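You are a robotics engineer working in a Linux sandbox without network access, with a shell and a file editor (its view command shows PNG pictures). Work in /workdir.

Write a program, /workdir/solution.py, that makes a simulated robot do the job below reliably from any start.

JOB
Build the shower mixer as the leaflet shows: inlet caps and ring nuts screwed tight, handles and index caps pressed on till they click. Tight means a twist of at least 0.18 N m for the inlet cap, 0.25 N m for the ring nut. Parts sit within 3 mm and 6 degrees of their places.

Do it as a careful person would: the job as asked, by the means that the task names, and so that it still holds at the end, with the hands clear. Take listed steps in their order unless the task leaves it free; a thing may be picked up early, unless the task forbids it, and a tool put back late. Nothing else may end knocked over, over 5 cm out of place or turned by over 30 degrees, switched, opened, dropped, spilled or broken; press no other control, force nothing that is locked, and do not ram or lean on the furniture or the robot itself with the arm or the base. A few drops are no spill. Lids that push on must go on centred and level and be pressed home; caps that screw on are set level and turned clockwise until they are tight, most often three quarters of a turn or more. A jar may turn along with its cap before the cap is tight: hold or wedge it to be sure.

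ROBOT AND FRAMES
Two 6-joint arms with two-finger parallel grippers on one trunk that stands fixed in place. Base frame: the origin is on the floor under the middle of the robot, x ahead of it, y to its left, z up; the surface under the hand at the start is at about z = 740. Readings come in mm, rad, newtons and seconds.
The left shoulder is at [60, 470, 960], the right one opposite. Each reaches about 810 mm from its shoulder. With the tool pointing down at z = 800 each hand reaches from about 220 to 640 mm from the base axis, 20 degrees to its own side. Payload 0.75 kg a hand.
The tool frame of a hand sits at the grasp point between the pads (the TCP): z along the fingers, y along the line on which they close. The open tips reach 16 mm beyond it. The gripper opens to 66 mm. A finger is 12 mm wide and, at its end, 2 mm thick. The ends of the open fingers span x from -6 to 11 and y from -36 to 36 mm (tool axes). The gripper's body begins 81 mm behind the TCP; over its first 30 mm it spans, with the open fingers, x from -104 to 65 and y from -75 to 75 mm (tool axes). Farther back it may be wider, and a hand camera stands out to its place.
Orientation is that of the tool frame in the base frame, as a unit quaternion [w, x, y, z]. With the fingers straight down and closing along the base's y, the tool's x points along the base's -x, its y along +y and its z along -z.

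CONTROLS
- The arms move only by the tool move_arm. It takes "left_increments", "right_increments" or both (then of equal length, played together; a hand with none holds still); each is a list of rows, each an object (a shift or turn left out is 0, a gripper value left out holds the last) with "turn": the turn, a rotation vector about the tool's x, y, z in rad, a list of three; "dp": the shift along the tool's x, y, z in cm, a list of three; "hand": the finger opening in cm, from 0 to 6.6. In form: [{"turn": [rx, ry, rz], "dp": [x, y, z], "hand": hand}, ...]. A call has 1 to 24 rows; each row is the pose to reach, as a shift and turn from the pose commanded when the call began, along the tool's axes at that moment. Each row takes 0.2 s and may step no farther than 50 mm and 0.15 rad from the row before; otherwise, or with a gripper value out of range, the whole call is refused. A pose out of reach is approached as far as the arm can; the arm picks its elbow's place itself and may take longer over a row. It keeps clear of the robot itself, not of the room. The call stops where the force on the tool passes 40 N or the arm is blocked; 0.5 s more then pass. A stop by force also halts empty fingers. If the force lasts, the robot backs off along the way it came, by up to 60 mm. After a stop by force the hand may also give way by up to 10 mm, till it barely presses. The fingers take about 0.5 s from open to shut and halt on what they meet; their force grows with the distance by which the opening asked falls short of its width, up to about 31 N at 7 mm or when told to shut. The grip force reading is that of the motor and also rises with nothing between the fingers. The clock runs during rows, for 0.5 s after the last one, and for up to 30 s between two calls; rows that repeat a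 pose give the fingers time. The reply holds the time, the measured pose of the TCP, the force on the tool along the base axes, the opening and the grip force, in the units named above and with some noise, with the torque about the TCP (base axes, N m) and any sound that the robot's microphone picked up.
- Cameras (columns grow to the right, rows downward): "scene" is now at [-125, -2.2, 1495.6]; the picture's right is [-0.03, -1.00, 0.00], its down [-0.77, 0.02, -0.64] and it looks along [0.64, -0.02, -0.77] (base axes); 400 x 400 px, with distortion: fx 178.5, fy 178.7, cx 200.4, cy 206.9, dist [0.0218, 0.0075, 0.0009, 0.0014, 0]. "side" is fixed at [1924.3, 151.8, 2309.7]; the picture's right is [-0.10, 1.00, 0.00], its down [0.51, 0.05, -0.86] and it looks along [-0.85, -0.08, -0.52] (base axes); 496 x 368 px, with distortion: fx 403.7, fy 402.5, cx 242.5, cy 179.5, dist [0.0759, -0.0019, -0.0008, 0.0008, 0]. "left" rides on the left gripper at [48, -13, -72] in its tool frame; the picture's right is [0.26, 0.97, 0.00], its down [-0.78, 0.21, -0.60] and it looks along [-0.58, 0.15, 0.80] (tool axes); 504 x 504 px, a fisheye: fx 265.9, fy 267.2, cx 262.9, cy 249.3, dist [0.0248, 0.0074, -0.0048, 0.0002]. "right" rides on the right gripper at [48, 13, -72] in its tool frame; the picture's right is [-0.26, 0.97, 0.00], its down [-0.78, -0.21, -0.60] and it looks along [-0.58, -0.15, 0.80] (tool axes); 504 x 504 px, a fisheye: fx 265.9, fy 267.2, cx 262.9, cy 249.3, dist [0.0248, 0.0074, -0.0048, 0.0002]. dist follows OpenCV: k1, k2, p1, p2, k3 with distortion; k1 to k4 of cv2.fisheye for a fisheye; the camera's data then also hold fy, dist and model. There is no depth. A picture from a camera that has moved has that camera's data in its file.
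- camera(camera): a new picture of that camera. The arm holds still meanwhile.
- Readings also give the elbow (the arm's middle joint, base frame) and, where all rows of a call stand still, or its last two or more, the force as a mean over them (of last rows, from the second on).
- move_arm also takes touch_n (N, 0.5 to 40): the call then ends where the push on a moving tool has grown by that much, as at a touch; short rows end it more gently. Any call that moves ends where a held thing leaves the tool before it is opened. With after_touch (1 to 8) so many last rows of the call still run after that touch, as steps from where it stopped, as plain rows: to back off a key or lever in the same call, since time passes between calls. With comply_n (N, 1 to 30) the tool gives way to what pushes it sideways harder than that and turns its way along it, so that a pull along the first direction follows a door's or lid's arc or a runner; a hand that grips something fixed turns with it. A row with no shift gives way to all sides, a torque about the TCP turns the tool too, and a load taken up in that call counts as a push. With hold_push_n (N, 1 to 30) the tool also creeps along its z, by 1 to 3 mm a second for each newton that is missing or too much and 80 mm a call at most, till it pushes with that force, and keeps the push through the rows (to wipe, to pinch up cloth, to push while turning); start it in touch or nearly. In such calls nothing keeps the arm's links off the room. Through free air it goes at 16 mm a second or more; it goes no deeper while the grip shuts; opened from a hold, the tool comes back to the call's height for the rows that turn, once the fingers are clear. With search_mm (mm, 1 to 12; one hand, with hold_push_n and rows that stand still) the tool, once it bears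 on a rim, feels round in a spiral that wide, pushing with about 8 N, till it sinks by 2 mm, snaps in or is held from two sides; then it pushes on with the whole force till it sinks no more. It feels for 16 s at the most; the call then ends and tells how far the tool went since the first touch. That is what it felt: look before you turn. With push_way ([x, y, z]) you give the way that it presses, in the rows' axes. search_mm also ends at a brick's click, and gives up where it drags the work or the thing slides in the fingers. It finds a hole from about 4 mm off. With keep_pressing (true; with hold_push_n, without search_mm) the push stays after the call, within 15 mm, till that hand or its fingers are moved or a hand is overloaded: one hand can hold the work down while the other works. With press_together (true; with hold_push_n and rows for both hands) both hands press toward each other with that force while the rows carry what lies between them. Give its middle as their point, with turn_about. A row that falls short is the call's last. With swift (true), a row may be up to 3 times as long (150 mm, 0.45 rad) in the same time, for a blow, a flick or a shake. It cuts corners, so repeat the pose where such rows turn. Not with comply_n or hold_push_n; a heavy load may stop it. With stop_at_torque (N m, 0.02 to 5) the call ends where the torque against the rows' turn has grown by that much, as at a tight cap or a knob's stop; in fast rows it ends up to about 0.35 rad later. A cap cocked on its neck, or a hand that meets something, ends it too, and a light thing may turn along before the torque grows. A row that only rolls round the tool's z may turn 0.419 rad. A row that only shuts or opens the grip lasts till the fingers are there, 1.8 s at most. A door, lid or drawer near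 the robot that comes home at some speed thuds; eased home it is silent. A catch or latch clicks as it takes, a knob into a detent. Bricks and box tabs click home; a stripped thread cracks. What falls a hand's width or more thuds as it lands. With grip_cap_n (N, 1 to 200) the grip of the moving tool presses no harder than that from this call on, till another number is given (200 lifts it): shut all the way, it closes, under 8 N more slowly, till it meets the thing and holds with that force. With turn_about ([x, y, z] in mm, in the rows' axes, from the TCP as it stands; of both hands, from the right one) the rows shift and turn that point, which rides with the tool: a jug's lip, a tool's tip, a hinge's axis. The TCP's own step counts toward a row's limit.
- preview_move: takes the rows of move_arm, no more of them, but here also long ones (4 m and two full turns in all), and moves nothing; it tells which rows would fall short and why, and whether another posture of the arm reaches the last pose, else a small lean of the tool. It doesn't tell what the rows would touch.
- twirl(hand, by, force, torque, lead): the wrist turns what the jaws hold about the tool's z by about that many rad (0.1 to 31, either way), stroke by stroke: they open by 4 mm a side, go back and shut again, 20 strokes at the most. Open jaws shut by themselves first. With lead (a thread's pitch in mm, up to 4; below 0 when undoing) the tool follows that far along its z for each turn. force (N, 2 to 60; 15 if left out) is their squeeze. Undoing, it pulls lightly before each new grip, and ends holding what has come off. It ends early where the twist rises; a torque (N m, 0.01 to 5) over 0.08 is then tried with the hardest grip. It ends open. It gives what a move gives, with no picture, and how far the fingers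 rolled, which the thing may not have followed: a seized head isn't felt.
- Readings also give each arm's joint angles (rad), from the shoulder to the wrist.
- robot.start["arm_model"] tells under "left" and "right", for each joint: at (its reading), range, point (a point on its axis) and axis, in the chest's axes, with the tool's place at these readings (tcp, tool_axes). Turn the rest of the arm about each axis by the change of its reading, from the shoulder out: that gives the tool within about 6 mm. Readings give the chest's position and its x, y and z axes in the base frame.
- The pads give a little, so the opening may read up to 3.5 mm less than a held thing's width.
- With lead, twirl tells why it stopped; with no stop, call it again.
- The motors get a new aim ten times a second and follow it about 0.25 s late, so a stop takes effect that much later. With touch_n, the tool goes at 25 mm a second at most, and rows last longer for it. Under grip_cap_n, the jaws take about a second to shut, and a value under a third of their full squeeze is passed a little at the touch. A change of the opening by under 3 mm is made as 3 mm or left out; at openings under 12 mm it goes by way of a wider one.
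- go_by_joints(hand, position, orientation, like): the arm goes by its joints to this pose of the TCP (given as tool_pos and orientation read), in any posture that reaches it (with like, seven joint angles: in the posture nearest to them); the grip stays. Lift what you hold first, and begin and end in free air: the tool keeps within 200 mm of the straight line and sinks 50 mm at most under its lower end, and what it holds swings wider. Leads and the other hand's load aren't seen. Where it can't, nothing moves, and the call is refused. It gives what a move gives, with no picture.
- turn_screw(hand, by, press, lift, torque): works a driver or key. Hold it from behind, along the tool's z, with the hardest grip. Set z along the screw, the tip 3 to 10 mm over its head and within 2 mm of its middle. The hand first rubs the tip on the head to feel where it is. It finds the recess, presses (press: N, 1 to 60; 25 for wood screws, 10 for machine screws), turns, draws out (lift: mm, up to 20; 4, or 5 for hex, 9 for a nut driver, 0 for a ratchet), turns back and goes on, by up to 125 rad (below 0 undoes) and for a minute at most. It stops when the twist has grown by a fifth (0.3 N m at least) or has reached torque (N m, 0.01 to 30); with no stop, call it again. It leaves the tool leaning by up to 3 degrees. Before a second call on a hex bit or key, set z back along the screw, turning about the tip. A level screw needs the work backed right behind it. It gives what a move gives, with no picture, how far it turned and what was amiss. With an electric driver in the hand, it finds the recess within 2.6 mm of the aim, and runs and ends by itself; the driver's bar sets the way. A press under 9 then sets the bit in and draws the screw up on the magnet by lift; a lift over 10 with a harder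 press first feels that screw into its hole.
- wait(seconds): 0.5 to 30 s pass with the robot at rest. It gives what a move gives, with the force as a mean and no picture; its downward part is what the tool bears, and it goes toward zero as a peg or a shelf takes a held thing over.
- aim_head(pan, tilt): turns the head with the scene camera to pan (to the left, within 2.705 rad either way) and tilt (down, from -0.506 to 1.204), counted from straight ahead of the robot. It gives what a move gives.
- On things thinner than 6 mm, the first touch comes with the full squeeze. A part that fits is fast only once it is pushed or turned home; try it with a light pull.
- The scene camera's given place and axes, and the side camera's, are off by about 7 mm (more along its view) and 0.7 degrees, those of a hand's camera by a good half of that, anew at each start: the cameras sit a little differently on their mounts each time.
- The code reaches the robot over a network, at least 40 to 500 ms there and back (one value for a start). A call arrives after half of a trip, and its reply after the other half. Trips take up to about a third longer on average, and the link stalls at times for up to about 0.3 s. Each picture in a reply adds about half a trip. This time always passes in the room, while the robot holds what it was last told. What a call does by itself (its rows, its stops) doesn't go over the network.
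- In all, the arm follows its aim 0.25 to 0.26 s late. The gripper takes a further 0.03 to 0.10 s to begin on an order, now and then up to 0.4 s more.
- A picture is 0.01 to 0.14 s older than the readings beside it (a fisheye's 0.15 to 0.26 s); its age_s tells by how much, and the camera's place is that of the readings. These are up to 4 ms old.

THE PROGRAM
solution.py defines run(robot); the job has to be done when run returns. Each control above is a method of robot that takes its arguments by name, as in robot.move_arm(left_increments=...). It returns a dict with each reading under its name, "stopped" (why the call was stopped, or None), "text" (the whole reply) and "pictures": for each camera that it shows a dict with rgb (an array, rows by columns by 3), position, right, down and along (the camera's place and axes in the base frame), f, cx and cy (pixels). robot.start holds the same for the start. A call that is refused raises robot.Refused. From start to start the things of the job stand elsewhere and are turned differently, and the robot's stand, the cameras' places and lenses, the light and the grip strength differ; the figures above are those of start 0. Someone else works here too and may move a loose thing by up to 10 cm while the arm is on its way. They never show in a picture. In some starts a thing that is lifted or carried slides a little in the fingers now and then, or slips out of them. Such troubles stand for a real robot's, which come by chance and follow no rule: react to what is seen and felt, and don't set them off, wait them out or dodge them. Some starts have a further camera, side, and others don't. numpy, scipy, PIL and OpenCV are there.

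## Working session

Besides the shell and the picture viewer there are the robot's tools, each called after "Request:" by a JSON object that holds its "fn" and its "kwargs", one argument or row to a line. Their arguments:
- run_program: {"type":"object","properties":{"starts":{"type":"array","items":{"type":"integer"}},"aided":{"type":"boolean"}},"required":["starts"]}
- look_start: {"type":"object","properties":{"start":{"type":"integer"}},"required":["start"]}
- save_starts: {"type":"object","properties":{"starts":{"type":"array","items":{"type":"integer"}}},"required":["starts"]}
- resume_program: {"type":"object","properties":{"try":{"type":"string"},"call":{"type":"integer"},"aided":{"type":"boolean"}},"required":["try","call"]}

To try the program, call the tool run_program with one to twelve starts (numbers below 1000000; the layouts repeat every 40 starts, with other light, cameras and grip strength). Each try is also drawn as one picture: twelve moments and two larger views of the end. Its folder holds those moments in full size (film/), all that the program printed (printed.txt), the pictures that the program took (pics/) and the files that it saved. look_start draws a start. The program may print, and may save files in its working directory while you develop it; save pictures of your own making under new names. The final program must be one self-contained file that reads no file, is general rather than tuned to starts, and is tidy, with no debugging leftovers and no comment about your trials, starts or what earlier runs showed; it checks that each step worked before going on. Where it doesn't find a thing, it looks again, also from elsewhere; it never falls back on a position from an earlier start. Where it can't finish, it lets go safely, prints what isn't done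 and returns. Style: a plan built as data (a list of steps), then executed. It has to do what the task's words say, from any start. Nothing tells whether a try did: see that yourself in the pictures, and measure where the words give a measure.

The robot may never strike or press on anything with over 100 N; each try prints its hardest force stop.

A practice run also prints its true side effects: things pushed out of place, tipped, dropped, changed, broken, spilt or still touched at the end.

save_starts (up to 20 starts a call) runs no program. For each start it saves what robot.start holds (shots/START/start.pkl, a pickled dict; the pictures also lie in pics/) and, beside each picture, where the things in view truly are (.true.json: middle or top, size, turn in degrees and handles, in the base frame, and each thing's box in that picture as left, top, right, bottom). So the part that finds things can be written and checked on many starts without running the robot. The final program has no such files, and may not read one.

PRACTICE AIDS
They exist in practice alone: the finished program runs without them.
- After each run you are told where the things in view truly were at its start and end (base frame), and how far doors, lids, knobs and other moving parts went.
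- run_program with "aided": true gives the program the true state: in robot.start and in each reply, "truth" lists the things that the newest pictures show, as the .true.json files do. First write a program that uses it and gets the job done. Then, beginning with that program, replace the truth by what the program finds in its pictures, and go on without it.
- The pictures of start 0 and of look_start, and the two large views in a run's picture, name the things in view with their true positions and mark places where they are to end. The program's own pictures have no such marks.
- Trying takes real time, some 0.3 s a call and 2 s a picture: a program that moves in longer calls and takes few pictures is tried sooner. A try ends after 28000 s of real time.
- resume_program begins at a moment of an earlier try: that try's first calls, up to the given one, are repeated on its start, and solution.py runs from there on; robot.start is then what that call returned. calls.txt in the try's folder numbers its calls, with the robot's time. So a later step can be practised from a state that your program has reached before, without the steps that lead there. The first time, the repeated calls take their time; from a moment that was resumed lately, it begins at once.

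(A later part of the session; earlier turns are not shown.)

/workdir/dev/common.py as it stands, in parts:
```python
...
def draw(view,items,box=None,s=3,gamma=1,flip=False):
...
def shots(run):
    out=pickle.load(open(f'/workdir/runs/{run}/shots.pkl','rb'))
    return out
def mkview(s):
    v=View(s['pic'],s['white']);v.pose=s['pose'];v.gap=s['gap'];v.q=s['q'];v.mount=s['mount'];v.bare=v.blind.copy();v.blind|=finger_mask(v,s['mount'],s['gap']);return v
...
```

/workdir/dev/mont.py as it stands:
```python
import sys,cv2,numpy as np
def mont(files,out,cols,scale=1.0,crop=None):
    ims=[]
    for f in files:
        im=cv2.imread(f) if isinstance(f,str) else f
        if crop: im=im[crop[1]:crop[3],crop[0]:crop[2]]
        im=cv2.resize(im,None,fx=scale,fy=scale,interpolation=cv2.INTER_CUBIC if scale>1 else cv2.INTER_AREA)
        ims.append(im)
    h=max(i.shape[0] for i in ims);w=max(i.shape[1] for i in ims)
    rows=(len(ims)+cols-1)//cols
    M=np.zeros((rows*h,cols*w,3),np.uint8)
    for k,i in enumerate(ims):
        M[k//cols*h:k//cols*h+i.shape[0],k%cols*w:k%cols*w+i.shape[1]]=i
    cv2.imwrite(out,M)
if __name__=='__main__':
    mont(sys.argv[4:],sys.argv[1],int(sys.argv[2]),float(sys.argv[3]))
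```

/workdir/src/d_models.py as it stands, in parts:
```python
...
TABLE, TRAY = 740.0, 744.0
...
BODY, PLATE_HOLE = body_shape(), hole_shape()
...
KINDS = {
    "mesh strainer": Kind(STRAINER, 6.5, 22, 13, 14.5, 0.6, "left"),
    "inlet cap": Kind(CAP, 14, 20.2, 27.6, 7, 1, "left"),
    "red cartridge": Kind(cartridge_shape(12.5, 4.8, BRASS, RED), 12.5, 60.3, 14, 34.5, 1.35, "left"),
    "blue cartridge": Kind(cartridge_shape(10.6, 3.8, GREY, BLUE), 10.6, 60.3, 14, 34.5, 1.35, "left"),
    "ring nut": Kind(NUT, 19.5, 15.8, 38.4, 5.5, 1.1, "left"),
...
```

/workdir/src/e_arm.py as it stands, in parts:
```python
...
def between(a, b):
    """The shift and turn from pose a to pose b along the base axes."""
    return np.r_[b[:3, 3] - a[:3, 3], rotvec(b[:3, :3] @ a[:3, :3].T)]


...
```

View /workdir/start0/pics/000_scene.png

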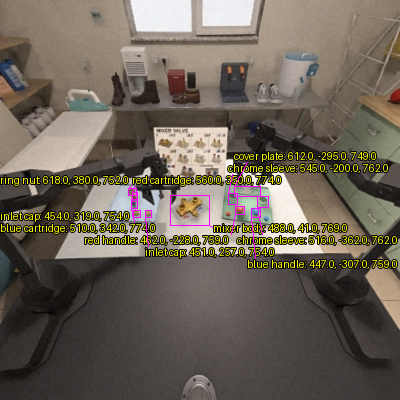

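```bash
cd /workdir; ls runs/018_start12; grep -n "DONE" runs/018_start12/log.txt | cut -c1-200; awk '/DONE 12 /,/DONE 14 /' runs/018_start12/log.txt | grep -v settle | cut -c1-190 | head -120
```

```text
calls.txt
ck_1.pkl
ck_10.pkl
ck_11.pkl
ck_12.pkl
ck_13.pkl
ck_14.pkl
ck_15.pkl
ck_16.pkl
ck_2.pkl
ck_3.pkl
ck_4.pkl
ck_5.pkl
ck_6.pkl
ck_7.pkl
ck_8.pkl
ck_9.pkl
film
film.png
log.txt
pics
plays.pkl
printed.txt
shots.pkl
solution.py
9:64 DONE 1 mixer body t=126 
30:100 DONE 2 mesh strainer t=188 TRUE off [ 0.7 -0.4] z [28. 50.] tilt 0 yaw -135.0 body [307.  39.] 135
48:130 DONE 3 mesh strainer t=237 TRUE off [ 0.  -0.3] z [28. 50.] tilt 0 yaw -143.0 body [307.  39.] 135
86:215 DONE 4 inlet cap t=401 TRUE off [ 0.7 -0.4] z [33. 54.] tilt 0 yaw -154.0 body [308.  39.] 135
136:329 DONE 5 inlet cap t=603 TRUE off [ 0.  -0.3] z [33. 54.] tilt 0 yaw -155.0 body [307.  40.] 135
157:359 DONE 6 red cartridge t=654 TRUE off [-0.4  0. ] z [30. 91.] tilt 0 yaw 153.0 body [307.  40.] 135
179:392 DONE 7 blue cartridge t=708 TRUE off [-1.  0.] z [30. 91.] tilt 0 yaw -40.0 body [307.  40.] 135
217:483 DONE 8 ring nut t=877 TRUE off [ 0.3 -0.7] z [47. 63.] tilt 0 yaw -164.0 body [306.  39.] 133
256:568 DONE 9 ring nut t=1042 TRUE off [0.4 0.1] z [47. 63.] tilt 0 yaw 153.0 body [307.  40.] 133
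278:609 DONE 10 chrome sleeve t=1110 TRUE off [-0.5  1.3] z [36. 72.] tilt 0 yaw -57.0 body [307.  40.] 133
299:642 DONE 11 chrome sleeve t=1167 TRUE off [-0.2 -0.7] z [36. 72.] tilt 0 yaw -31.0 body [307.  40.] 133
328:695 DONE 12 cover plate t=1259 TRUE off [-2.1 -0.8] z [52. 62.] tilt 0 yaw -47.0 body [306.  40.] 133
369:759 DONE 13 red handle t=1359 TRUE off [-0.4 -0.1] z [ 73. 104.] tilt 0 yaw -57.0 body [306.  40.] 133
454:914 DONE 14 blue handle t=1604 TRUE off [-1.  0.] z [ 73. 104.] tilt 0 yaw -78.0 body [306.  40.] 133
476:947 DONE 15 red index cap t=1655 TRUE off [-0.4 -0.1] z [ 99. 110.] tilt 0 yaw -65.0 body [306.  40.] 133
498:997 DONE 16 blue index cap t=1729 TRUE off [-0.2 -0.7] z [100. 112.] tilt 0 yaw -38.0 body [306.  40.] 133
695 DONE 12 cover plate t=1259 TRUE off [-2.1 -0.8] z [52. 62.] tilt 0 yaw -47.0 body [306.  40.] 133
697       sees blue handle 0.97 [ 473. -337.] red handle 0.97 [ 471. -254.] red index cap 0.98 [ 443. -195.] blue index cap 0.82 [ 444. -395.]
697    part fit 0.81 [ 471.1 -254.7  744.9]
699    part fit 0.81 [-0.4  0.2  0.8] lean 0.2 swing 0.0
703    gap 38.6
705       held fit 0.83 134 [ 0.2 -0.1  0.4 -0.2 -0.5  0. ] 38.6
707       held fit 0.84 134 [-0. -0.  0.  0.  0.  0.] 38.6
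707       body fit 0.47 685 [-0.1 -0.1  0.2 -0.1]
709       held fit 0.84 134 [-0.   0.   0.   0.1  0.1  0. ] 38.6
709       body fit 0.47 640 [ 0.1 -0.2  0.4  0. ]
717    mate [ 1.4  1.4 -0.2] [-11.6 -17.9   6.6]
718    mate [ 1.2  2.  -0.7] [-10.9 -16.7   5.3]
719       peek TRUE off [-0.4 -1.5] z [ 89. 121.] tilt 0 yaw -58.0 body [306.  40.] 133
722       held fit 0.85 134 [-0.1 -0.   0.1  0.   0.1 -0. ] 38.6
722       body fit 0.47 661 [-0.2 -0.1 -0.7 -0. ]
724       held fit 0.84 134 [ 0.  0. -0.  0. -0. -0.] 38.6
724       body fit 0.46 659 [0.3 0.2 0.6 0. ]
729    mate [1.  0.9 0.1] [-11.4 -18.1   5.4]
730    mate [ 1.2  1.4 -0.4] [-10.4 -15.9   5.6]
731       peek TRUE off [-0.4 -1.5] z [ 89. 121.] tilt 1 yaw -58.0 body [306.  40.] 133
734       held fit 0.84 134 [-0.1 -0.   0.  -0.1  0.3 -0. ] 38.6
734       body fit 0.45 665 [-0.1 -0.6 -0.   0.1]
736       held fit 0.84 134 [-0. -0.  0. -0.  0.  0.] 38.6
736       body fit 0.45 639 [ 0.1 -0.2  0.2 -0.1]
743    mate [ 0.6  1.4 -0.8] [-11.5 -18.9   5. ]
744    mate [ 0.6  1.6 -1.5] [-10.8 -16.3   5.3]
745       lower -14 [ -0.5   1.2 -12.5] [-3.9 -4.9  2.4]
746       lower -20 [ -0.3   1.6 -15.6] [-1.7 -1.   7.3]
751       body fit 0.5 674 [-0.5  0.3 -1.2 -0.2]
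751    height 75.52 0.75 187 [0.75, 0.75, 0.74, 0.74, 0.73, 0.26, 0.16] TRUE off [-0.4 -0.1] z [ 74. 105.] tilt 0 yaw -57.0 body [306.  40.] 133
754       press 8 [-0.4  0.9  2.1] [-2.3 -2.7 17. ] False
755    CALL move_arm {} | heard: snap
755       press 12 [-0.1  1.1  1.2] [-1.4  0.6 20.7] True
758       body fit 0.49 637 [ 0.2 -0.1 -0.3 -0.1]
758    height 74.41 0.76 187 [0.76, 0.75, 0.75, 0.75, 0.27, 0.17, 0.17] TRUE off [-0.4 -0.1] z [ 73. 104.] tilt 0 yaw -57.0 body [306.  40.] 133
759 DONE 13 red handle t=1359 TRUE off [-0.4 -0.1] z [ 73. 104.] tilt 0 yaw -57.0 body [306.  40.] 133
761       sees blue handle 0.95 [ 473. -335.] red index cap 0.98 [ 443. -194.] blue index cap 0.96 [ 445. -394.]
761    part fit 0.78 [ 472.1 -334.8  745.2]
763    part fit 0.79 [-0.4  0.1  0.5] lean 0.2 swing 0.0
770    gap 37.4
772       held fit 0.76 133 [-0.1  0.3  1.3  1.3  0.1 -0. ] 37.4
774       held fit 0.75 133 [-0.1 -0.2 -0.  -0.4  0.1  0. ] 37.4
774       body fit 0.52 775 [-0.3  0.1  0.7  0.3]
776       held fit 0.77 133 [ 0.   0.  -0.  -0.1  0.  -0. ] 37.4
776       body fit 0.5 734 [-0.  -0.2  0.2  0.2]
786    mate [5.2 2.6 2.3] [ -5.9 -17.9   5.3]
787    mate [6.6 1.6 1.3] [ -5.8 -15.2   3. ]
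788       peek TRUE off [-4.3 -5.1] z [ 91. 123.] tilt 1 yaw -39.0 body [306.  40.] 133
791       held fit 0.75 132 [-0.  -0.1  0.1 -0.1 -0.2  0. ] 37.4
791       body fit 0.51 777 [-0.1 -0.2 -0.4 -0.1]
793       held fit 0.75 132 [ 0.   0.  -0.  -0.1  0.  -0. ] 37.4
793       body fit 0.5 705 [-0.3  0.3  0.4 -0. ]
803    mate [ 0.9  0.9 -0.9] [ -7.3 -17.6   6.7]
804    mate [ 2.   1.6 -0.2] [-11.2 -23.7   5.2]
805       peek TRUE off [-1.6 -2.1] z [ 90. 121.] tilt 0 yaw -39.0 body [306.  40.] 133
808       held fit 0.75 132 [ 0.  -0.1  0.1 -0.1 -0.1  0. ] 37.4
808       body fit 0.52 778 [ 0.2 -0.1 -0.7 -0.2]
810       held fit 0.77 132 [-0.   0.   0.   0.1  0.1 -0. ] 37.4
810       body fit 0.5 735 [-0.5 -0.3  0.3  0.1]
813    mate [ 1.3  1.1 -0.1] [ -9.9 -24.6   6.7]
814    mate [2.7 2.5 1.3] [ -8.8 -20.    4.2]
815       peek TRUE off [-1.5 -3.5] z [ 91. 122.] tilt 0 yaw -39.0 body [306.  40.] 133
818       held fit 0.77 132 [-0.  -0.   0.  -0.1  0.1  0. ] 37.4
818       body fit 0.5 785 [ 0.1 -0.1 -0.3  0.1]
820       held fit 0.79 132 [-0.   0.   0.   0.   0.1  0. ] 37.4
820       body fit 0.48 733 [-0.   0.1  0.6  0. ]
831    mate [1.4 1.6 0.5] [-10.5 -27.1   7.2]
832    mate [3.9 2.8 1. ] [ -6.5 -17.4   2.1]
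833       peek TRUE off [-2.2 -4.3] z [ 91. 122.] tilt 1 yaw -40.0 body [306.  40.] 133
836       held fit 0.76 133 [ 0.  -0.1  0.1 -0.2  0.1  0. ] 37.4
836       body fit 0.51 762 [-0.1 -0.1 -0.3 -0.1]
838       held fit 0.78 132 [-0.  -0.   0.  -0.1  0.1 -0. ] 37.4
838       body fit 0.52 715 [-0.4  0.4  0.5 -0. ]
847    mate [1.4 1.2 0.3] [ -9.4 -24.1   5.1]
848    mate [3.5 3.7 1. ] [ -6.6 -17.4   2.2]
849       peek TRUE off [-0.1 -4.9] z [ 91. 122.] tilt 1 yaw -39.0 body [306.  40.] 133
850 TROUBLE the blue handle does not go on TRUE off [-0.9 -2.8] z [102. 134.] tilt 0 yaw -40.0 body [306.  40.] 133
853       lower -1 [2.1 4.  2.4] [-4.4 -3.3  4.2]
854       lower -7 [1.6 4.9 1.1] [-4.6 -2.8 18.9]
862       body fit 0.52 764 [ 0.8 -0.4 -1.6  0.3]
862    height 73.51 0.1 189 [0.1, 0.09, 0.07, 0.07, 0.08, 0.07, 0.04] TRUE off [-236.7  166.5] z [ 0. 31.] tilt 0 yaw -63.0 body [306.  40.] 133
864       sees blue handle 0.93 [ 316. -210.] red index cap 0.95 [ 446. -197.] blue index cap 0.80 [ 445. -396.]
864    part fit 0.75 [ 317.1 -209.5  740.2]
866    part fit 0.78 [-0.6  0.2  0.4] lean 0.2 swing 0.8
869    gap 38.3
871       held fit 0.77 132 [0.  0.6 0.9 0.5 0.  0. ] 38.3
873       held fit 0.8 132 [ 0.2 -0.3 -0.1 -0.5 -0.5  0. ] 38.3
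873       body fit 0.51 758 [-1.1  0.5  1.3 -0.1]
875       held fit 0.8 132 [ 0.1 -0.   0.  -0.1 -0.2  0. ] 38.3
875       body fit 0.5 756 [-0.1 -0.5  0.2 -0.1]
882    mate [3.1 4.7 2.9] [ -5.4 -15.6   4.6]
883    mate [4.5 4.5 1.9] [ -5.5 -16.7   2.6]
884       peek TRUE off [-0.8 -5.6] z [ 89. 126.] tilt 7 yaw -79.0 body [306.  40.] 133
887       held fit 0.69 128 [ 0.1  0.7  0.7  4.2 -0.6  0. ] 37.7
887       body fit 0.52 811 [ 0.3 -0.5 -0.6 -0.1]
889       held fit 0.76 130 [-0.   0.5 -0.3  1.1  0.2  0. ] 37.7
889       body fit 0.51 758 [-0.7  0.5  0.5  0.1]
898    mate [ 0.3  0.8 -5.7] [-10.3 -24.4   3. ]
899    mate [ 0.3  0.6 -7.8] [ -8.8 -22.9  -0.7]
900       lower -14 [  0.5   0.2 -11.9] [ 3.9 13.9  1.2]
901       lower -20 [  0.3   0.4 -15.5] [-0.3 -3.1 11.3]
906       body fit 0.51 767 [ 1.4 -0.1 -1.3  0.5]
906    height 75.99 0.79 189 [0.79, 0.79, 0.79, 0.79, 0.17, 0.18, 0.07] TRUE off [-0.2 -0.7] z [ 74. 105.] tilt 0 yaw -78.0 body [306.  40.] 133
909       press 8 [0.8 0.6 3.3] [-1.3 -1.6 18.7] False
910    CALL move_arm {} | heard: snap
910       press 12 [1.7 2.1 2.9] [-0.3 -0.3 21.8] True
913       body fit 0.52 762 [-0.1  0.3 -0.5  0. ]
913    height 74.91 0.78 189 [0.78, 0.78, 0.78, 0.22, 0.2, 0.18, 0.08] TRUE off [-1.  0.] z [ 73. 104.] tilt 0 yaw -78.0 body [306.  40.] 133
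914 DONE 14 blue handle t=1604 TRUE off [-1.  0.] z [ 73. 104.] tilt 0 yaw -78.0 body [306.  40.] 133
```

```bash
cd /workdir; grep -l search_mm dev/*.py runs/*/solution.py; grep -h -i -o "search[^/]*" runs/01[0-6]*/log.txt runs/0*/printed.txt 2>/dev/null | cut -c1-160 | sort | uniq -c | sort -rn | head -20; cat runs/018_start12/printed.txt; tail -5 runs/018_start12/calls.txt; cd dev; python3 st.py 018
```

```text
dev/x4.py
runs/011_start3/solution.py
      1 search_mm': 3} | the left tool went since the first touch: [3.9, -5.6, -5.8] 
      1 search_mm': 3} | the left tool went since the first touch: [-0.3, 0.9, -10.4] 
blue handle: the blue handle does not go on
The mixer is built.
995 1727.0 s move_arm
996 1727.3 s camera
997 1728.9 s wait
998 1730.3 s move_arm
999 1734.5 s move_arm
mixer body 107.75
mesh straine t 54 mates [7 1] part [0.6  0.68 0.77] held [0.65 0.67 0.83] body [0.53 0.55 0.6 ] settle 2.6 hz [0.38 1.43 2.61] hs [0.62 0.63 0.7 ]
inlet cap t 180 mates [8] part [0.6  0.63 0.73] held [0.28 0.34 0.56] body [0.52 0.53 0.58] settle 2.5 hz [0.04 0.64 1.2 ] hs [0.35 0.36 0.49]
cartridge t 53 mates [7 1] part [0.58 0.61 0.67] held [0.38 0.41 0.58] body [0.51 0.53 0.57] settle 2.7 hz [0.34 0.79 3.24] hs [0.4  0.48 0.57]
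ring nut t 157 mates [8] part [0.63 0.64 0.69] held [0.36 0.38 0.56] body [0.49 0.52 0.58] settle 2.0 hz [0.41 1.   7.4 ] hs [0.19 0.3  0.49]
chrome sleev t 57 mates [8] part [0.65 0.67 0.71] held [0.46 0.53 0.57] body [0.49 0.53 0.59] settle 3.0 hz [-0.7   0.26  1.14] hs [0.61 0.62 0.66]
cover plate t 86 mates [4] part [0.65 0.71 0.85] held [0.66 0.67 0.72] body [0.54 0.56 0.6 ] settle 3.2 hz [0.34 0.66 1.  ] hs [0.53 0.55 0.6 ]
handle t 86 mates [6 0 1 0 0 0 1] part [0.75 0.78 0.81] held [0.69 0.75 0.78] body [0.45 0.47 0.51] settle 3.1 hz [0.16 0.82 1.99] hs [0.68 0.73 0.76]
index cap t 52 mates [8] part [0.71 0.72 0.8 ] held [0.44 0.5  0.6 ] body [0.45 0.47 0.53] settle 2.6 hz [-1.33 -0.13  0.73] hs [0.37 0.38 0.46]
```

```bash
cd /workdir; for s in 1 12 22 30; do awk '/DONE 3 /,/DONE 5 /' runs/018_start$s/log.txt | grep -E "stop at|twist|peek|regrip|CALL|DONE|height" | cut -c1-170; done | head -120
```

```text
127 DONE 3 mesh strainer t=207 TRUE off [0.4 0. ] z [28. 50.] tilt 0 yaw -145.0 body [301.  21.] 88
165    height 37.81 0.55 93 [0.55, 0.55, 0.55, 0.54] TRUE off [-0.4 -0. ] z [37. 58.] tilt 0 yaw -116.0 body [301.  22.] 88
172    regrip 27.1 -0.11
184    regrip 26.9 -0.11
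195    regrip 26.9 -0.11
205    regrip 27.1 -0.11
208    CALL move_arm {'stop_at_torque': 0.15} | stopped in row 4 (left hand): the torque grew by the amount asked; the commanded pose is now the measured one
208    stop at 3 -0.96 -0.22
209       twist 0.28 26.9 -1.13 [-1.2 -0.8 -0.6] [  9.7 -16.5   0.2]
210       peek TRUE off [ 0.6 -0. ] z [33. 54.] tilt 0 yaw -144.0 body [302.  22.] 88
211       twist 0.22 27.1 -1.24 [-1.3 -0.3 -0.9] [  7.8 -15.3  -0.2]
212       peek TRUE off [ 0.6 -0. ] z [33. 54.] tilt 0 yaw -146.0 body [302.  22.] 88
213       twist 0.2 27.1 -1.33 [-1.5 -0.3 -0.8] [  6.9 -11.4   0. ]
214       peek TRUE off [ 0.6 -0. ] z [33. 54.] tilt 0 yaw -146.0 body [302.  22.] 88
215       twist 0.18 26.9 -1.44 [-1.3 -0.1 -0.6] [ 4.9 -6.7  1.1]
216       peek TRUE off [ 0.6 -0. ] z [33. 54.] tilt 0 yaw -146.0 body [302.  22.] 88
223    regrip 26.9 -0.11
224    CALL move_arm {'stop_at_torque': 0.15} | stopped in row 5 (left hand): the torque grew by the amount asked; the commanded pose is now the measured one
224    stop at 4 2.51 -0.12
225       twist 0.26 26.7 2.32 [-0.5 -3.   0.8] [  6.  -10.9   5.7]
226       peek TRUE off [ 0.6 -0. ] z [33. 54.] tilt 0 yaw -147.0 body [302.  22.] 88
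227       twist 0.16 26.7 2.22 [-1.4 -4.2  0.9] [-2.8  3.7  0.8]
228       peek TRUE off [ 0.6 -0. ] z [33. 54.] tilt 0 yaw -148.0 body [302.  22.] 88
229       twist 0.21 26.5 2.13 [-2.3 -5.3  0.7] [-0.9 -1.   2.4]
230       peek TRUE off [ 0.6 -0. ] z [33. 54.] tilt 0 yaw -148.0 body [302.  22.] 88
231       twist 0.28 26.5 2.02 [-3.3 -5.9  0.7] [-9.2  9.9  0. ]
232       peek TRUE off [ 0.6 -0. ] z [33. 54.] tilt 0 yaw -149.0 body [302.  22.] 88
239    regrip 26.9 -0.11
240    CALL move_arm {'stop_at_torque': 0.15} | stopped in row 3 (left hand): the torque grew by the amount asked; the commanded pose is now the measured one
240    stop at 5 2.87 -0.18
241       twist 0.28 26.9 2.69 [ 0.4 -0.2  0.1] [ 3.5 -2.4  4.6]
242       peek TRUE off [ 0.6 -0. ] z [33. 54.] tilt 0 yaw -149.0 body [302.  22.] 88
243       twist 0.23 27.1 2.59 [ 0.3 -0.4  0. ] [ 3.2 -3.2  5.2]
244       peek TRUE off [ 0.6 -0. ] z [33. 54.] tilt 0 yaw -150.0 body [302.  22.] 88
245       twist 0.18 26.9 2.48 [ 0.1 -0.5 -0.1] [-1.4  4.2  2.1]
246       peek TRUE off [ 0.6 -0. ] z [33. 54.] tilt 0 yaw -150.0 body [302.  22.] 88
247       twist 0.26 26.9 2.38 [-0.1 -0.3  0. ] [-4.1  7.2  1.5]
248       peek TRUE off [ 0.6 -0. ] z [33. 54.] tilt 0 yaw -150.0 body [302.  22.] 88
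254    height 33.56 0.56 93 [0.56, 0.56, 0.56, 0.31] TRUE off [ 0.6 -0. ] z [33. 54.] tilt 0 yaw -150.0 body [302.  22.] 88
255 DONE 4 inlet cap t=407 TRUE off [ 0.6 -0. ] z [33. 54.] tilt 0 yaw -150.0 body [302.  22.] 88
286    height 38.12 0.37 93 [0.37, 0.37, 0.37, 0.36] TRUE off [0.3 1. ] z [37. 58.] tilt 0 yaw -131.0 body [302.  22.] 88
296    regrip 26.9 -0.11
308    regrip 26.9 -0.11
321    regrip 27.1 -0.11
336    regrip 26.9 -0.11
339    CALL move_arm {'stop_at_torque': 0.15} | stopped in row 9 (left hand): the torque grew by the amount asked; the commanded pose is now the measured one
339    stop at 3 -1.52 -0.13
340       twist 0.23 27.1 -1.71 [-0.7  0.5 -2.5] [  6.4 -13.6  -9. ]
341       peek TRUE off [0.4 0. ] z [33. 54.] tilt 0 yaw -162.0 body [302.  22.] 88
342       twist 0.2 27.1 -1.8 [-1.5  0.1 -2.3] [  5.  -10.6 -10.7]
343       peek TRUE off [0.4 0. ] z [33. 54.] tilt 0 yaw -162.0 body [302.  22.] 88
344       twist 0.12 26.9 -1.91 [-1.7  0.2 -2.2] [ 3.  -9.6 -9.6]
345       peek TRUE off [0.4 0. ] z [33. 54.] tilt 0 yaw -163.0 body [302.  22.] 88
346       twist 0.24 26.9 -2.01 [-0.9  0.3 -2.1] [ 0.9 -3.6 -9.7]
347       peek TRUE off [0.4 0. ] z [33. 54.] tilt 0 yaw -163.0 body [302.  22.] 88
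356    regrip 26.9 -0.11
357    CALL move_arm {'stop_at_torque': 0.15} | stopped in row 3 (left hand): the torque grew by the amount asked; the commanded pose is now the measured one
357    stop at 4 2.79 -0.17
358       twist 0.33 26.9 2.61 [-0.4 -0.7  0.3] [-3.9  9.2 -1.4]
359       peek TRUE off [0.4 0. ] z [33. 54.] tilt 0 yaw -164.0 body [302.  22.] 88
360       twist 0.25 27.1 2.51 [-0.5 -0.8  0.4] [-3.5  7.7 -3.6]
361       peek TRUE off [0.4 0. ] z [33. 54.] tilt 0 yaw -165.0 body [302.  22.] 88
362       twist 0.16 26.9 2.41 [-0.6 -0.8  0.6] [-3.5  7.8 -2.2]
363       peek TRUE off [0.4 0. ] z [33. 54.] tilt 0 yaw -165.0 body [302.  22.] 88
364       twist 0.24 26.9 2.3 [-0.8 -1.   0.6] [-4.2  8.4 -1.8]
365       peek TRUE off [0.4 0. ] z [33. 54.] tilt 0 yaw -165.0 body [302.  22.] 88
371    height 33.81 0.35 93 [0.35, 0.35, 0.35, 0.2] TRUE off [0.4 0. ] z [33. 54.] tilt 0 yaw -165.0 body [302.  22.] 88
372 DONE 5 inlet cap t=597 TRUE off [0.4 0. ] z [33. 54.] tilt 0 yaw -165.0 body [302.  22.] 88
130 DONE 3 mesh strainer t=237 TRUE off [ 0.  -0.3] z [28. 50.] tilt 0 yaw -143.0 body [307.  39.] 135
155    height 38.19 0.5 93 [0.49, 0.5, 0.5, 0.5] TRUE off [ 0.7 -0.4] z [37. 58.] tilt 0 yaw -122.0 body [307.  39.] 135
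161    regrip 26.7 -0.05
173    regrip 26.7 -0.05
184    regrip 27.0 -0.05
198    regrip 27.0 -0.05
201    CALL move_arm {'stop_at_torque': 0.15} | stopped in row 3 (left hand): the torque grew by the amount asked; the commanded pose is now the measured one
201    stop at 3 -0.86 -0.19
202       twist 0.17 27.0 -0.96 [ 0.  -0.7  0.1] [ 0.9 -1.5 -9.1]
203       peek TRUE off [ 0.7 -0.4] z [33. 54.] tilt 0 yaw -149.0 body [308.  39.] 135
204       twist 0.16 26.7 -1.06 [-0.3 -1.2  0.4] [ 0.  -2.9 -6.7]
205       peek TRUE off [ 0.7 -0.4] z [33. 54.] tilt 0 yaw -150.0 body [308.  39.] 135
206       twist 0.22 26.7 -1.16 [-0.6 -1.2  0.3] [ 0.8 -3.2 -6.4]
207       peek TRUE off [ 0.7 -0.4] z [33. 54.] tilt 0 yaw -151.0 body [308.  39.] 135
208       twist 0.36 26.7 -1.25 [-0.9 -1.4  0.4] [ 0.7 -5.  -5.4]
209       peek TRUE off [ 0.7 -0.4] z [33. 54.] tilt 0 yaw -154.0 body [308.  39.] 135
214    height 33.5 0.49 93 [0.48, 0.49, 0.35, 0.29] TRUE off [ 0.7 -0.4] z [33. 54.] tilt 0 yaw -154.0 body [308.  39.] 135
215 DONE 4 inlet cap t=401 TRUE off [ 0.7 -0.4] z [33. 54.] tilt 0 yaw -154.0 body [308.  39.] 135
248    height 37.55 0.49 92 [0.49, 0.49, 0.49, 0.49] TRUE off [ 0.  -0.3] z [37. 58.] tilt 0 yaw -120.0 body [307.  40.] 135
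256    regrip 26.7 -0.05
266    regrip 27.0 -0.05
277    regrip 26.7 -0.05
293    regrip 27.0 -0.05
296    CALL move_arm {'stop_at_torque': 0.15} | stopped in row 3 (left hand): the torque grew by the amount asked; the commanded pose is now the measured one
296    stop at 3 -0.92 -0.26
297       twist 0.27 26.7 -1.02 [-1.  -1.3 -1. ] [  3.7 -13.1  -8.2]
298       peek TRUE off [-0.7  0.4] z [33. 54.] tilt 0 yaw -150.0 body [307.  40.] 135
299       twist 0.28 27.0 -1.12 [-1.3 -0.8 -0.4] [ -1.1   0.5 -10.1]
300       peek TRUE off [ 0.  -0.3] z [33. 54.] tilt 0 yaw -152.0 body [307.  40.] 135
301       twist 0.2 27.0 -1.23 [-1.8 -1.1 -0.3] [ -2.3   3.7 -11.2]
302       peek TRUE off [ 0.  -0.3] z [33. 54.] tilt 0 yaw -153.0 body [307.  40.] 135
303       twist 0.2 26.7 -1.32 [-2.2 -1.2 -0.2] [-1.6 -1.7 -9.1]
304       peek TRUE off [ 0.  -0.3] z [33. 54.] tilt 0 yaw -153.0 body [307.  40.] 135
313    regrip 26.7 -0.05
314    CALL move_arm {'stop_at_torque': 0.15} | stopped in row 3 (left hand): the torque grew by the amount asked; the commanded pose is now the measured one
314    stop at 4 2.81 -0.29
315       twist 0.25 27.0 2.71 [-0.5 -0.3  0.5] [-5.2 10.6 -1.3]
316       peek TRUE off [ 0.  -0.3] z [33. 54.] tilt 0 yaw -153.0 body [307.  40.] 135
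317       twist 0.18 26.7 2.6 [-0.8 -1.3  0.8] [-5.5  8.8  0.5]
318       peek TRUE off [ 0.  -0.3] z [33. 54.] tilt 0 yaw -153.0 body [307.  40.] 135
319       twist 0.3 26.7 2.5 [-0.7 -2.   0.9] [-2.5  3.1  1.1]
320       peek TRUE off [ 0.  -0.3] z [33. 54.] tilt 0 yaw -154.0 body [307.  40.] 135
321       twist 0.35 26.7 2.41 [-1.1 -2.2  1. ] [-8.3 11.6 -2.7]
322       peek TRUE off [ 0.  -0.3] z [33. 54.] tilt 0 yaw -155.0 body [307.  40.] 135
328    height 33.04 0.46 93 [0.45, 0.46, 0.45, 0.15] TRUE off [ 0.  -0.3] z [33. 54.] tilt 0 yaw -155.0 body [307.  40.] 135
329 DONE 5 inlet cap t=603 TRUE off [ 0.  -0.3] z [33. 54.] tilt 0 yaw -155.0 body [307.  40.] 135
116 DONE 3 mesh strainer t=187 TRUE off [1.  0.1] z [28. 50.] tilt 0 yaw -138.0 body [298.  31.] -11
148    height 37.6 0.52 93 [0.52, 0.52, 0.52, 0.52] TRUE off [-0.1  0.1] z [37. 58.] tilt 0 yaw -123.0 body [298.  31.] -11
156    regrip 26.8 -0.02
168    regrip 26.8 -0.02
178    regrip 26.7 -0.02
188    regrip 26.8 -0.02
```

```bash
cd /workdir/dev; grep -E "^(77[6-9]|78[0-8]|79[3-9]|80[0-4]) " ../runs/018_start12/log.txt | cut -c1-150; cat > q1.py <<'E'
from common import *
np.set_printoptions(precision=1)
P=pickle.load(open(f'/workdir/runs/{sys.argv[1]}/plays.pkl','rb'));a,b=int(sys.argv[2]),int(sys.argv[3])
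pq=None
for p in P:
    if a<=p['call']<=b:
        if pq is None:pq=p['q'];T0=p['tool'];print(p['q']*57.3,p['trail']*1000)
        print(p['call'],'q',(p['q']-pq)*1000,'aim-q',(p['aim']-p['q'])*1000,'xyz',between(T0,p['tool'])[:3],'F',p['F'])
E
python3 q1.py 018_start12 777 788; python3 q1.py 018_start12 794 804
```

```text
776       held fit 0.77 133 [ 0.   0.  -0.  -0.1  0.  -0. ] 37.4
776       body fit 0.5 734 [-0.  -0.2  0.2  0.2]
785       settle 8 [-1.1  0.4 -1.5] [ 2.   1.8 -5. ]
786    mate [5.2 2.6 2.3] [ -5.9 -17.9   5.3]
787    mate [6.6 1.6 1.3] [ -5.8 -15.2   3. ]
788       peek TRUE off [-4.3 -5.1] z [ 91. 123.] tilt 1 yaw -39.0 body [306.  40.] 133
793       held fit 0.75 132 [ 0.   0.  -0.  -0.1  0.  -0. ] 37.4
793       body fit 0.5 705 [-0.3  0.3  0.4 -0. ]
802       settle 8 [-0.4  0.1 -0.4] [-9.6  1.8 -3.1]
803    mate [ 0.9  0.9 -0.9] [ -7.3 -17.6   6.7]
804    mate [ 2.   1.6 -0.2] [-11.2 -23.7   5.2]
[69.  39.6 72.1 -4.5 49.8  7.4] [[ -6.9 -34.3 -13.7   2.8  -0.8   2.5]
 [ -5.3   3.7   6.9 -14.9  13.3  -6. ]]
777 q [0. 0. 0. 0. 0. 0.] aim-q [-10.8  -7.9  13.5   4.7   3.9  -9.7] xyz [0. 0. 0.] F [1.5 9.  4.8]
778 q [ 0.  -4.  -0.3  2.8 18.8 18.1] aim-q [-10.8 -29.4  13.8   7.9   4.3  -5.3] xyz [-1.4 -2.7  1.2] F [-0.3  3.  -1.2]
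779 q [-1.  -4.8  1.1  4.2 17.2 21. ] aim-q [ -9.8 -33.   12.3   9.4  -0.   -8.2] xyz [-1.1 -2.9  1.2] F [ 4.9 15.5  1.1]
780 q [-2.9 -6.1  4.9  7.3  8.9 19.1] aim-q [ -7.9 -37.    8.6  11.5   1.5  -9.6] xyz [-0.3 -2.6  1.2] F [ 5.7 17.3 -1.9]
781 q [-4.2 -9.8 10.4 19.8  4.7 -7.6] aim-q [ -6.6 -38.    3.1   7.8   3.4  -7.8] xyz [-1.6 -2.6  1.7] F [ 5.4 17.  -2.8]
782 q [ -4.  -10.6  10.3  15.9   5.   -7. ] aim-q [ -6.7 -40.7   3.1  11.7  -1.7 -11.8] xyz [-1.1 -2.8  2.2] F [ 2.1  5.4 -4.1]
783 q [ -4.4 -11.    2.4  21.4   3.8 -16.6] aim-q [ -6.3 -40.2  -4.8  10.4  -0.5  -9.3] xyz [-0.7 -0.1  5.3] F [-0.5 -0.9 -6.7]
784 q [ -5.8 -11.9   0.4  25.3  -0.8 -19.3] aim-q [ -5.  -39.4   9.6   6.4   4.2  -6.6] xyz [0.  1.3 6.8] F [ 4.4 13.3 -3.9]
785 q [ -5.9 -12.6   2.9  19.8  10.5 -19.6] aim-q [ -4.9 -38.7  13.9  12.    3.7  -9. ] xyz [-0.1 -1.6  5.6] F [ 5.6 12.8 -3. ]
786 q [ -4.    5.3 -18.7  -3.1   2.9  -6.9] aim-q [ -5.1  13.4  -5.1   7.7   5.1 -10.8] xyz [4.2 3.1 3.2] F [ -5.9 -17.9   5.3]
787 q [  -5.7  106.5 -231.    -0.9  247.6   -9.1] aim-q [-3.6 16.8 -9.2  8.3 12.2 -5.3] xyz [6.7 5.2 2.4] F [ -5.8 -15.2   3. ]
[68.5 39.2 72.4 -4.3 49.9  6.8] [[ -6.9 -35.6 -13.3   2.8  -2.5   2.5]
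 [ -5.3   1.2  13.2 -10.9  11.1  -6. ]]
794 q [0. 0. 0. 0. 0. 0.] aim-q [-1.8 -2.4 12.1  9.2  2.3 -3.3] xyz [0. 0. 0.] F [5.3 9.5 9.5]
795 q [ -1.   -0.8   2.9  29.8   3.2 -25.2] aim-q [ -0.7 -29.8   9.2  12.3   8.2 -10.1] xyz [-4.1  0.1 -0.9] F [ 6.6 15.1 -2. ]
796 q [  0.5  -1.3   3.   36.4   6.4 -39.2] aim-q [ -2.3 -34.8   9.1  12.4  -4.4 -10.3] xyz [-6.1  0.3 -0.8] F [ 3.6  7.  -2.8]
797 q [  0.8  -2.2   3.5  27.7   3.5 -28.3] aim-q [ -2.5 -40.1   8.6   2.6  -8.1  -3.4] xyz [-4.8  0.3 -0.3] F [ 2.4  4.2 -3.8]
798 q [  1.2 -10.1   6.7  13.6  -8.9 -23.1] aim-q [ -3.  -38.6   5.5   9.   -0.2  -6.5] xyz [-2.3  1.7  4.1] F [ 7.1 17.3 -2.4]
799 q [  2.5 -11.2  13.4  26.2  -5.2 -21. ] aim-q [-4.3 -3.9 -1.2 11.2  8.6 -8.6] xyz [-5.7  0.2  2.1] F [1.8 5.2 0.9]
800 q [  1.5 -11.   13.7  24.9  -8.7 -24.6] aim-q [-3.2 -4.1 -1.6 -1.9 -1.1  2.9] xyz [-4.8  0.4  2.1] F [-4.  -9.6  0.3]
801 q [  1.7 -10.6  12.7  10.4 -13.2 -12.6] aim-q [-3.4 -4.5 -0.6  9.6 -0.6 -5.6] xyz [-2.5  0.7  2.6] F [ -3.2 -10.3   0.8]
802 q [  1.6 -10.2  12.1  24.5 -11.4 -12.6] aim-q [-3.4 -4.8  0.1 12.   8.  -7.3] xyz [-4.5  1.3  2.4] F [-1.8 -3.2  0.1]
803 q [  3.6  18.9 -30.1  17.   18.9  -9.2] aim-q [ -5.2   7.4  -4.8   5.8 -11.2  -2.4] xyz [-3.   4.9 -2. ] F [ -7.3 -17.6   6.7]
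804 q [   6.8  123.8 -253.6    5.5  268.4   -6.5] aim-q [-8.6  6.4  3.6  5.5 -9.5 -8.6] xyz [-1.   8.7 -1.1] F [-11.2 -23.7   5.2]
```

```bash
cd /workdir/dev; cat > q2.py <<'E'
from common import *
np.set_printoptions(precision=0)
for run in sys.argv[1:]:
    P=pickle.load(open(f'/workdir/runs/{run}/plays.pkl','rb'));print(run)
    last={}
    for p in P:last[(p['side'],p['tag'])]=p
    for (side,tag),p in last.items():
        if tag=='mixer body' or (tag in KINDS and KINDS[tag].side==side and 'blue' not in tag):print('  ',side,tag.ljust(15),p['trail'][0]*1000,p['trail'][1]*1000)
E
python3 q2.py 018_start12 018_start22
```

```text
018_start12
   right mixer body      [ -4. -24. -10.   1.  -7.  -6.] [ 2.  9. 10.  2.  3.  5.]
   left mixer body      [ -2. -29.  -6.  -3.  -2.  -2.] [3. 9. 4. 0. 4. 3.]
   left mesh strainer   [  2. -28. -12.  -3.  -2.   4.] [  1.  13.   3. -10.   4.   1.]
   left inlet cap       [  0. -35. -13.  -2.  -6.  -0.] [-1. -0.  1. -1.  2. -1.]
   left red cartridge   [ -2. -42. -15.  -2.   2.  -0.] [-1.  1. -4.  1.  6. -3.]
   left ring nut        [ -0. -46.  -7.   0.  -5.   4.] [ 1. -4. -2. -4. -1.  0.]
   right chrome sleeve   [ -5. -28. -10.   6.   7.   1.] [-5.  6.  0. -9.  7. -8.]
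   right cover plate     [ -7. -27.  -8.   4.   2.  -5.] [-4. -1. 10. -5. 11. -5.]
   right red handle      [ -7. -34. -11.   3.   0.  -1.] [ -4.   5.   8. -11.  11.  -5.]
   right red index cap   [ -6. -35.  -9.   4.   7.  -1.] [-5.  3.  4. -6.  9. -6.]
018_start22
   right mixer body      [ -2. -22.  -5.   1.  -6.  -5.] [2. 8. 9. 4. 1. 3.]
   left mixer body      [ -3. -31.  -8.   2.  -2.  -4.] [ 2. 11.  9.  4.  3.  6.]
   left mesh strainer   [ -2. -29.  -4.   2.   2.   7.] [ 1. 11.  4. -8. -2.  5.]
   left inlet cap       [ -3. -39. -12.   1.  -2.  -2.] [ 2. -1.  2. -2.  3.  2.]
   left red cartridge   [ -2. -43. -14.   1.  -2.   1.] [ 2. -6.  3. -1.  3. -0.]
   left ring nut        [ -1. -48. -17.  -0.  -2.   2.] [ 2. -4.  4. -1.  4.  1.]
   right chrome sleeve   [  0. -26. -10.   4. -12.   0.] [ 0. 14. 10.  3.  2.  1.]
   right cover plate     [ -0. -16. -10.   2.  -7.  -2.] [ 1. 16. 10.  2.  2.  1.]
   right red handle      [ -0. -22. -15.   2.  -4.  -3.] [ 1. 15.  7.  7.  4. -1.]
   right red index cap   [ -0. -24. -11.   2.  -6.  -3.] [ 1. 16.  8.  8.  0. -1.]
```

```bash
cd /workdir/dev; cat > q3.py <<'E'
from common import *
np.set_printoptions(precision=1)
for run in sys.argv[1:]:
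    P=pickle.load(open(f'/workdir/runs/{run}/plays.pkl','rb'));print(run)
    L=[p for p in P if p['side']=='left'];k=next(i for i,p in enumerate(L) if p['tag']=='red cartridge');L=L[k:]
    for j in range(6):
        A=[];b=[]
        for p0,p in zip(L,L[1:]):
            dq=p['q'][j]-p0['q'][j];da=p['aim'][j]-p0['aim'][j]
            free=p['tool'][2,3]>TABLE+75 and not p['o'] and not p['stopped']
            if free and 0.002<abs(dq)<0.12 and dq*da>0:
                A.append([1,np.sign(dq),-p['J'][2,j]/400]);b.append((p['aim'][j]-p['q'][j])*1000)
        A=np.array(A);b=np.array(b)
        if len(b)>3:print('  ',j,len(b),'neg',np.percentile(b[A[:,1]<0],[10,50,90]) if (A[:,1]<0).any() else '','pos',np.percentile(b[A[:,1]>0],[10,50,90]) if (A[:,1]>0).any() else '')
E
python3 q3.py 018_start12 018_start22 018_start1 018_start30; grep -n "go_by_joints" ../runs/018_start12/log.txt | head -3
```

```text
018_start12
   0 14 neg [-2.  -1.2  0.5] pos [-0.8  0.7  3.5]
   1 39 neg [-48.  -43.2 -12.7] pos [-4.9 -1.3  7.6]
   2 29 neg [-19.3 -12.4  -5.6] pos [-4.2  1.1  6.2]
   3 29 neg [-5.1 -0.9  2.6] pos [-3.6  0.8  3. ]
   4 34 neg [-8.7 -1.2  3.1] pos [-1.5  2.   5.6]
   5 31 neg [-3.4  1.5  4.8] pos [-12.6   0.3   4.9]
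018_start22
   0 11 neg [-1.4  0.   1.8] pos [0.9 2.6 4.2]
   1 41 neg [-48.6 -45.2 -18.3] pos [-8.3 -6.6 -3.3]
   2 27 neg [-16.8 -10.6  -2.9] pos [-0.9  2.2  8.1]
   3 29 neg [-3.3 -0.   2.4] pos [-2.5  0.2  3.4]
   4 39 neg [-9.1 -4.1 -0.3] pos [-3.   3.6  8.6]
   5 31 neg [-2.5  1.1  3.2] pos [-10.6   0.3   4.9]
018_start1
   0 8 neg [-2.6 -0.1  1.8] pos [-0.   1.   3.1]
   1 49 neg [-51.5 -44.4  -7.4] pos [-10.   -3.8   4.7]
   2 36 neg [-16.  -11.9  -5.7] pos [-1.   4.2  8.9]
   3 33 neg [-2.1  1.2  3.4] pos [-1.6 -0.1  1.7]
   4 46 neg [-12.1  -4.2  -0.9] pos [-3.2  1.5  6.4]
   5 36 neg [-11.   -5.1   1.4] pos [-22.7  -1.1   3.5]
018_start30
   0 17 neg [-3.7 -2.2 -1.2] pos [-0.4  1.5  3.3]
   1 43 neg [-47.7 -41.7 -11.3] pos [-10.9  -5.7  -1.7]
   2 28 neg [-16.1  -8.7  -4. ] pos [-3.3  2.6  6.6]
   3 34 neg [-1.4  1.2  4.2] pos [-3.6  0.8  5. ]
   4 38 neg [-13.4  -5.6  -1.1] pos [-3.8  2.3  6.4]
   5 37 neg [-3.8 -0.1  3.6] pos [-14.8  -0.8   3.3]
```

```bash
cd /workdir/dev; grep -B2 "NOT SEATED" ../runs/018*/log.txt | cut -c1-220; cat mont.py; cat > v4.py <<'E'
from common import *
ims=[]
for a in sys.argv[1:]:
    run,call=a.split(':')
    for s in shots(run):
        if s['call']==int(call):
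            v=mkview(s);it=[(BODY if n=='body' else KINDS[n].shape,T) for n,T in s['fits']]
            ims.append(draw(v,it[-1:],(130,90,400,360),2));ims.append(draw(v,[],(130,90,400,360),2))
mont(ims,'m.png',2)
E
```

```text
../runs/018_start12/log.txt-509       body fit 0.61 829 [-0.4 -0.1 -0.6  0.1]
../runs/018_start12/log.txt-509    height 58.4 0.19 128 [0.17, 0.17, 0.16, 0.18, 0.19] TRUE off [0.4 0.1] z [51. 67.] tilt 0 yaw -140.0 body [306.  39.] 133
../runs/018_start12/log.txt:509 NOT SEATED?
--
../runs/018_start30/log.txt-493       body fit 0.61 845 [-0.1  0.3 -0.2 -0.2]
../runs/018_start30/log.txt-493    height 57.75 0.26 127 [0.27, 0.28, 0.26, 0.24, 0.26] TRUE off [0.2 0.5] z [51. 67.] tilt 0 yaw -136.0 body [300.  26.] 143
../runs/018_start30/log.txt:493 NOT SEATED?
import sys,cv2,numpy as np
def mont(files,out,cols,scale=1.0,crop=None):
    ims=[]
    for f in files:
        im=cv2.imread(f) if isinstance(f,str) else f
        if crop: im=im[crop[1]:crop[3],crop[0]:crop[2]]
        im=cv2.resize(im,None,fx=scale,fy=scale,interpolation=cv2.INTER_CUBIC if scale>1 else cv2.INTER_AREA)
        ims.append(im)
    h=max(i.shape[0] for i in ims);w=max(i.shape[1] for i in ims)
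    rows=(len(ims)+cols-1)//cols
    M=np.zeros((rows*h,cols*w,3),np.uint8)
    for k,i in enumerate(ims):
        M[k//cols*h:k//cols*h+i.shape[0],k%cols*w:k%cols*w+i.shape[1]]=i
    cv2.imwrite(out,M)
if __name__=='__main__':
    mont(sys.argv[4:],sys.argv[1],int(sys.argv[2]),float(sys.argv[3]))
```

```bash
cd /workdir/dev; python3 v4.py 018_start12:509 018_start30:493
```

```text
(no output)
```

View /workdir/dev/m.png

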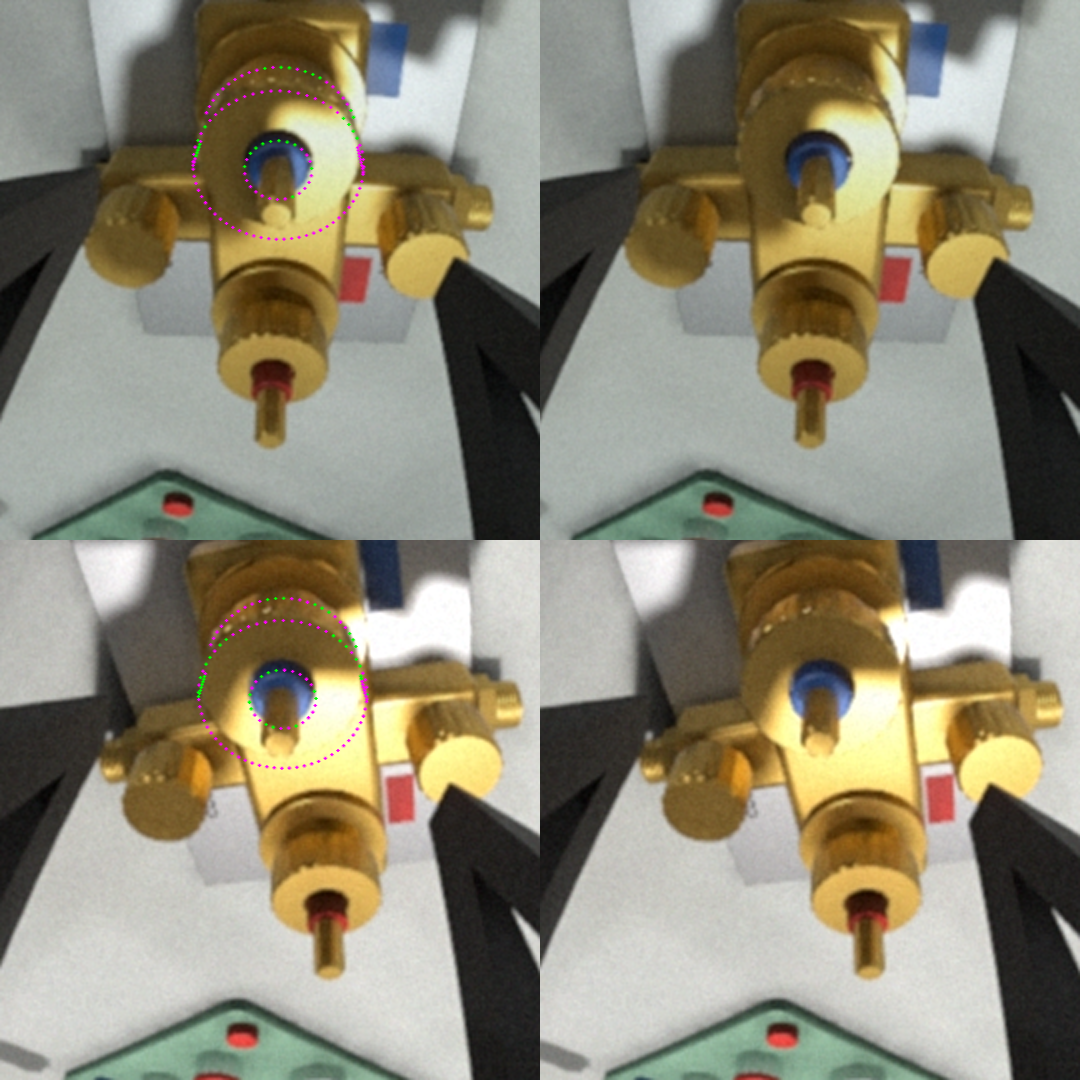

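```bash
cd /workdir/dev; ls ../runs/018_start12/film ../runs/018_start12/pics | head -30; ls | grep -i png; ls ../runs/00[2-6]*/ | head -40
```

```text
../runs/018_start12/film:
00_0s.png
01_55s.png
02_114s.png
03_163s.png
04_256s.png
05_399s.png
06_618s.png
07_807s.png
08_998s.png
09_1172s.png
10_1442s.png
11_1735s.png

../runs/018_start12/pics:
000_left.json
000_left.png
000_right.json
000_right.png
000_scene.json
000_scene.png
000_side.json
000_side.png
004_left.json
004_left.png
006_left.json
006_left.png
009_left.json
009_left.png
011_left.json
m.png
m2.png
../runs/002_start1/:
pics

../runs/004_start0/:
calls.txt
film
film.png
log.pkl
pics
printed.txt
solution.py

../runs/005_start0/:
calls.txt
film
film.png
log.pkl
pics
printed.txt
solution.py

../runs/006_start0/:
calls.txt
film
film.png
log.pkl
pics
printed.txt
solution.py
```

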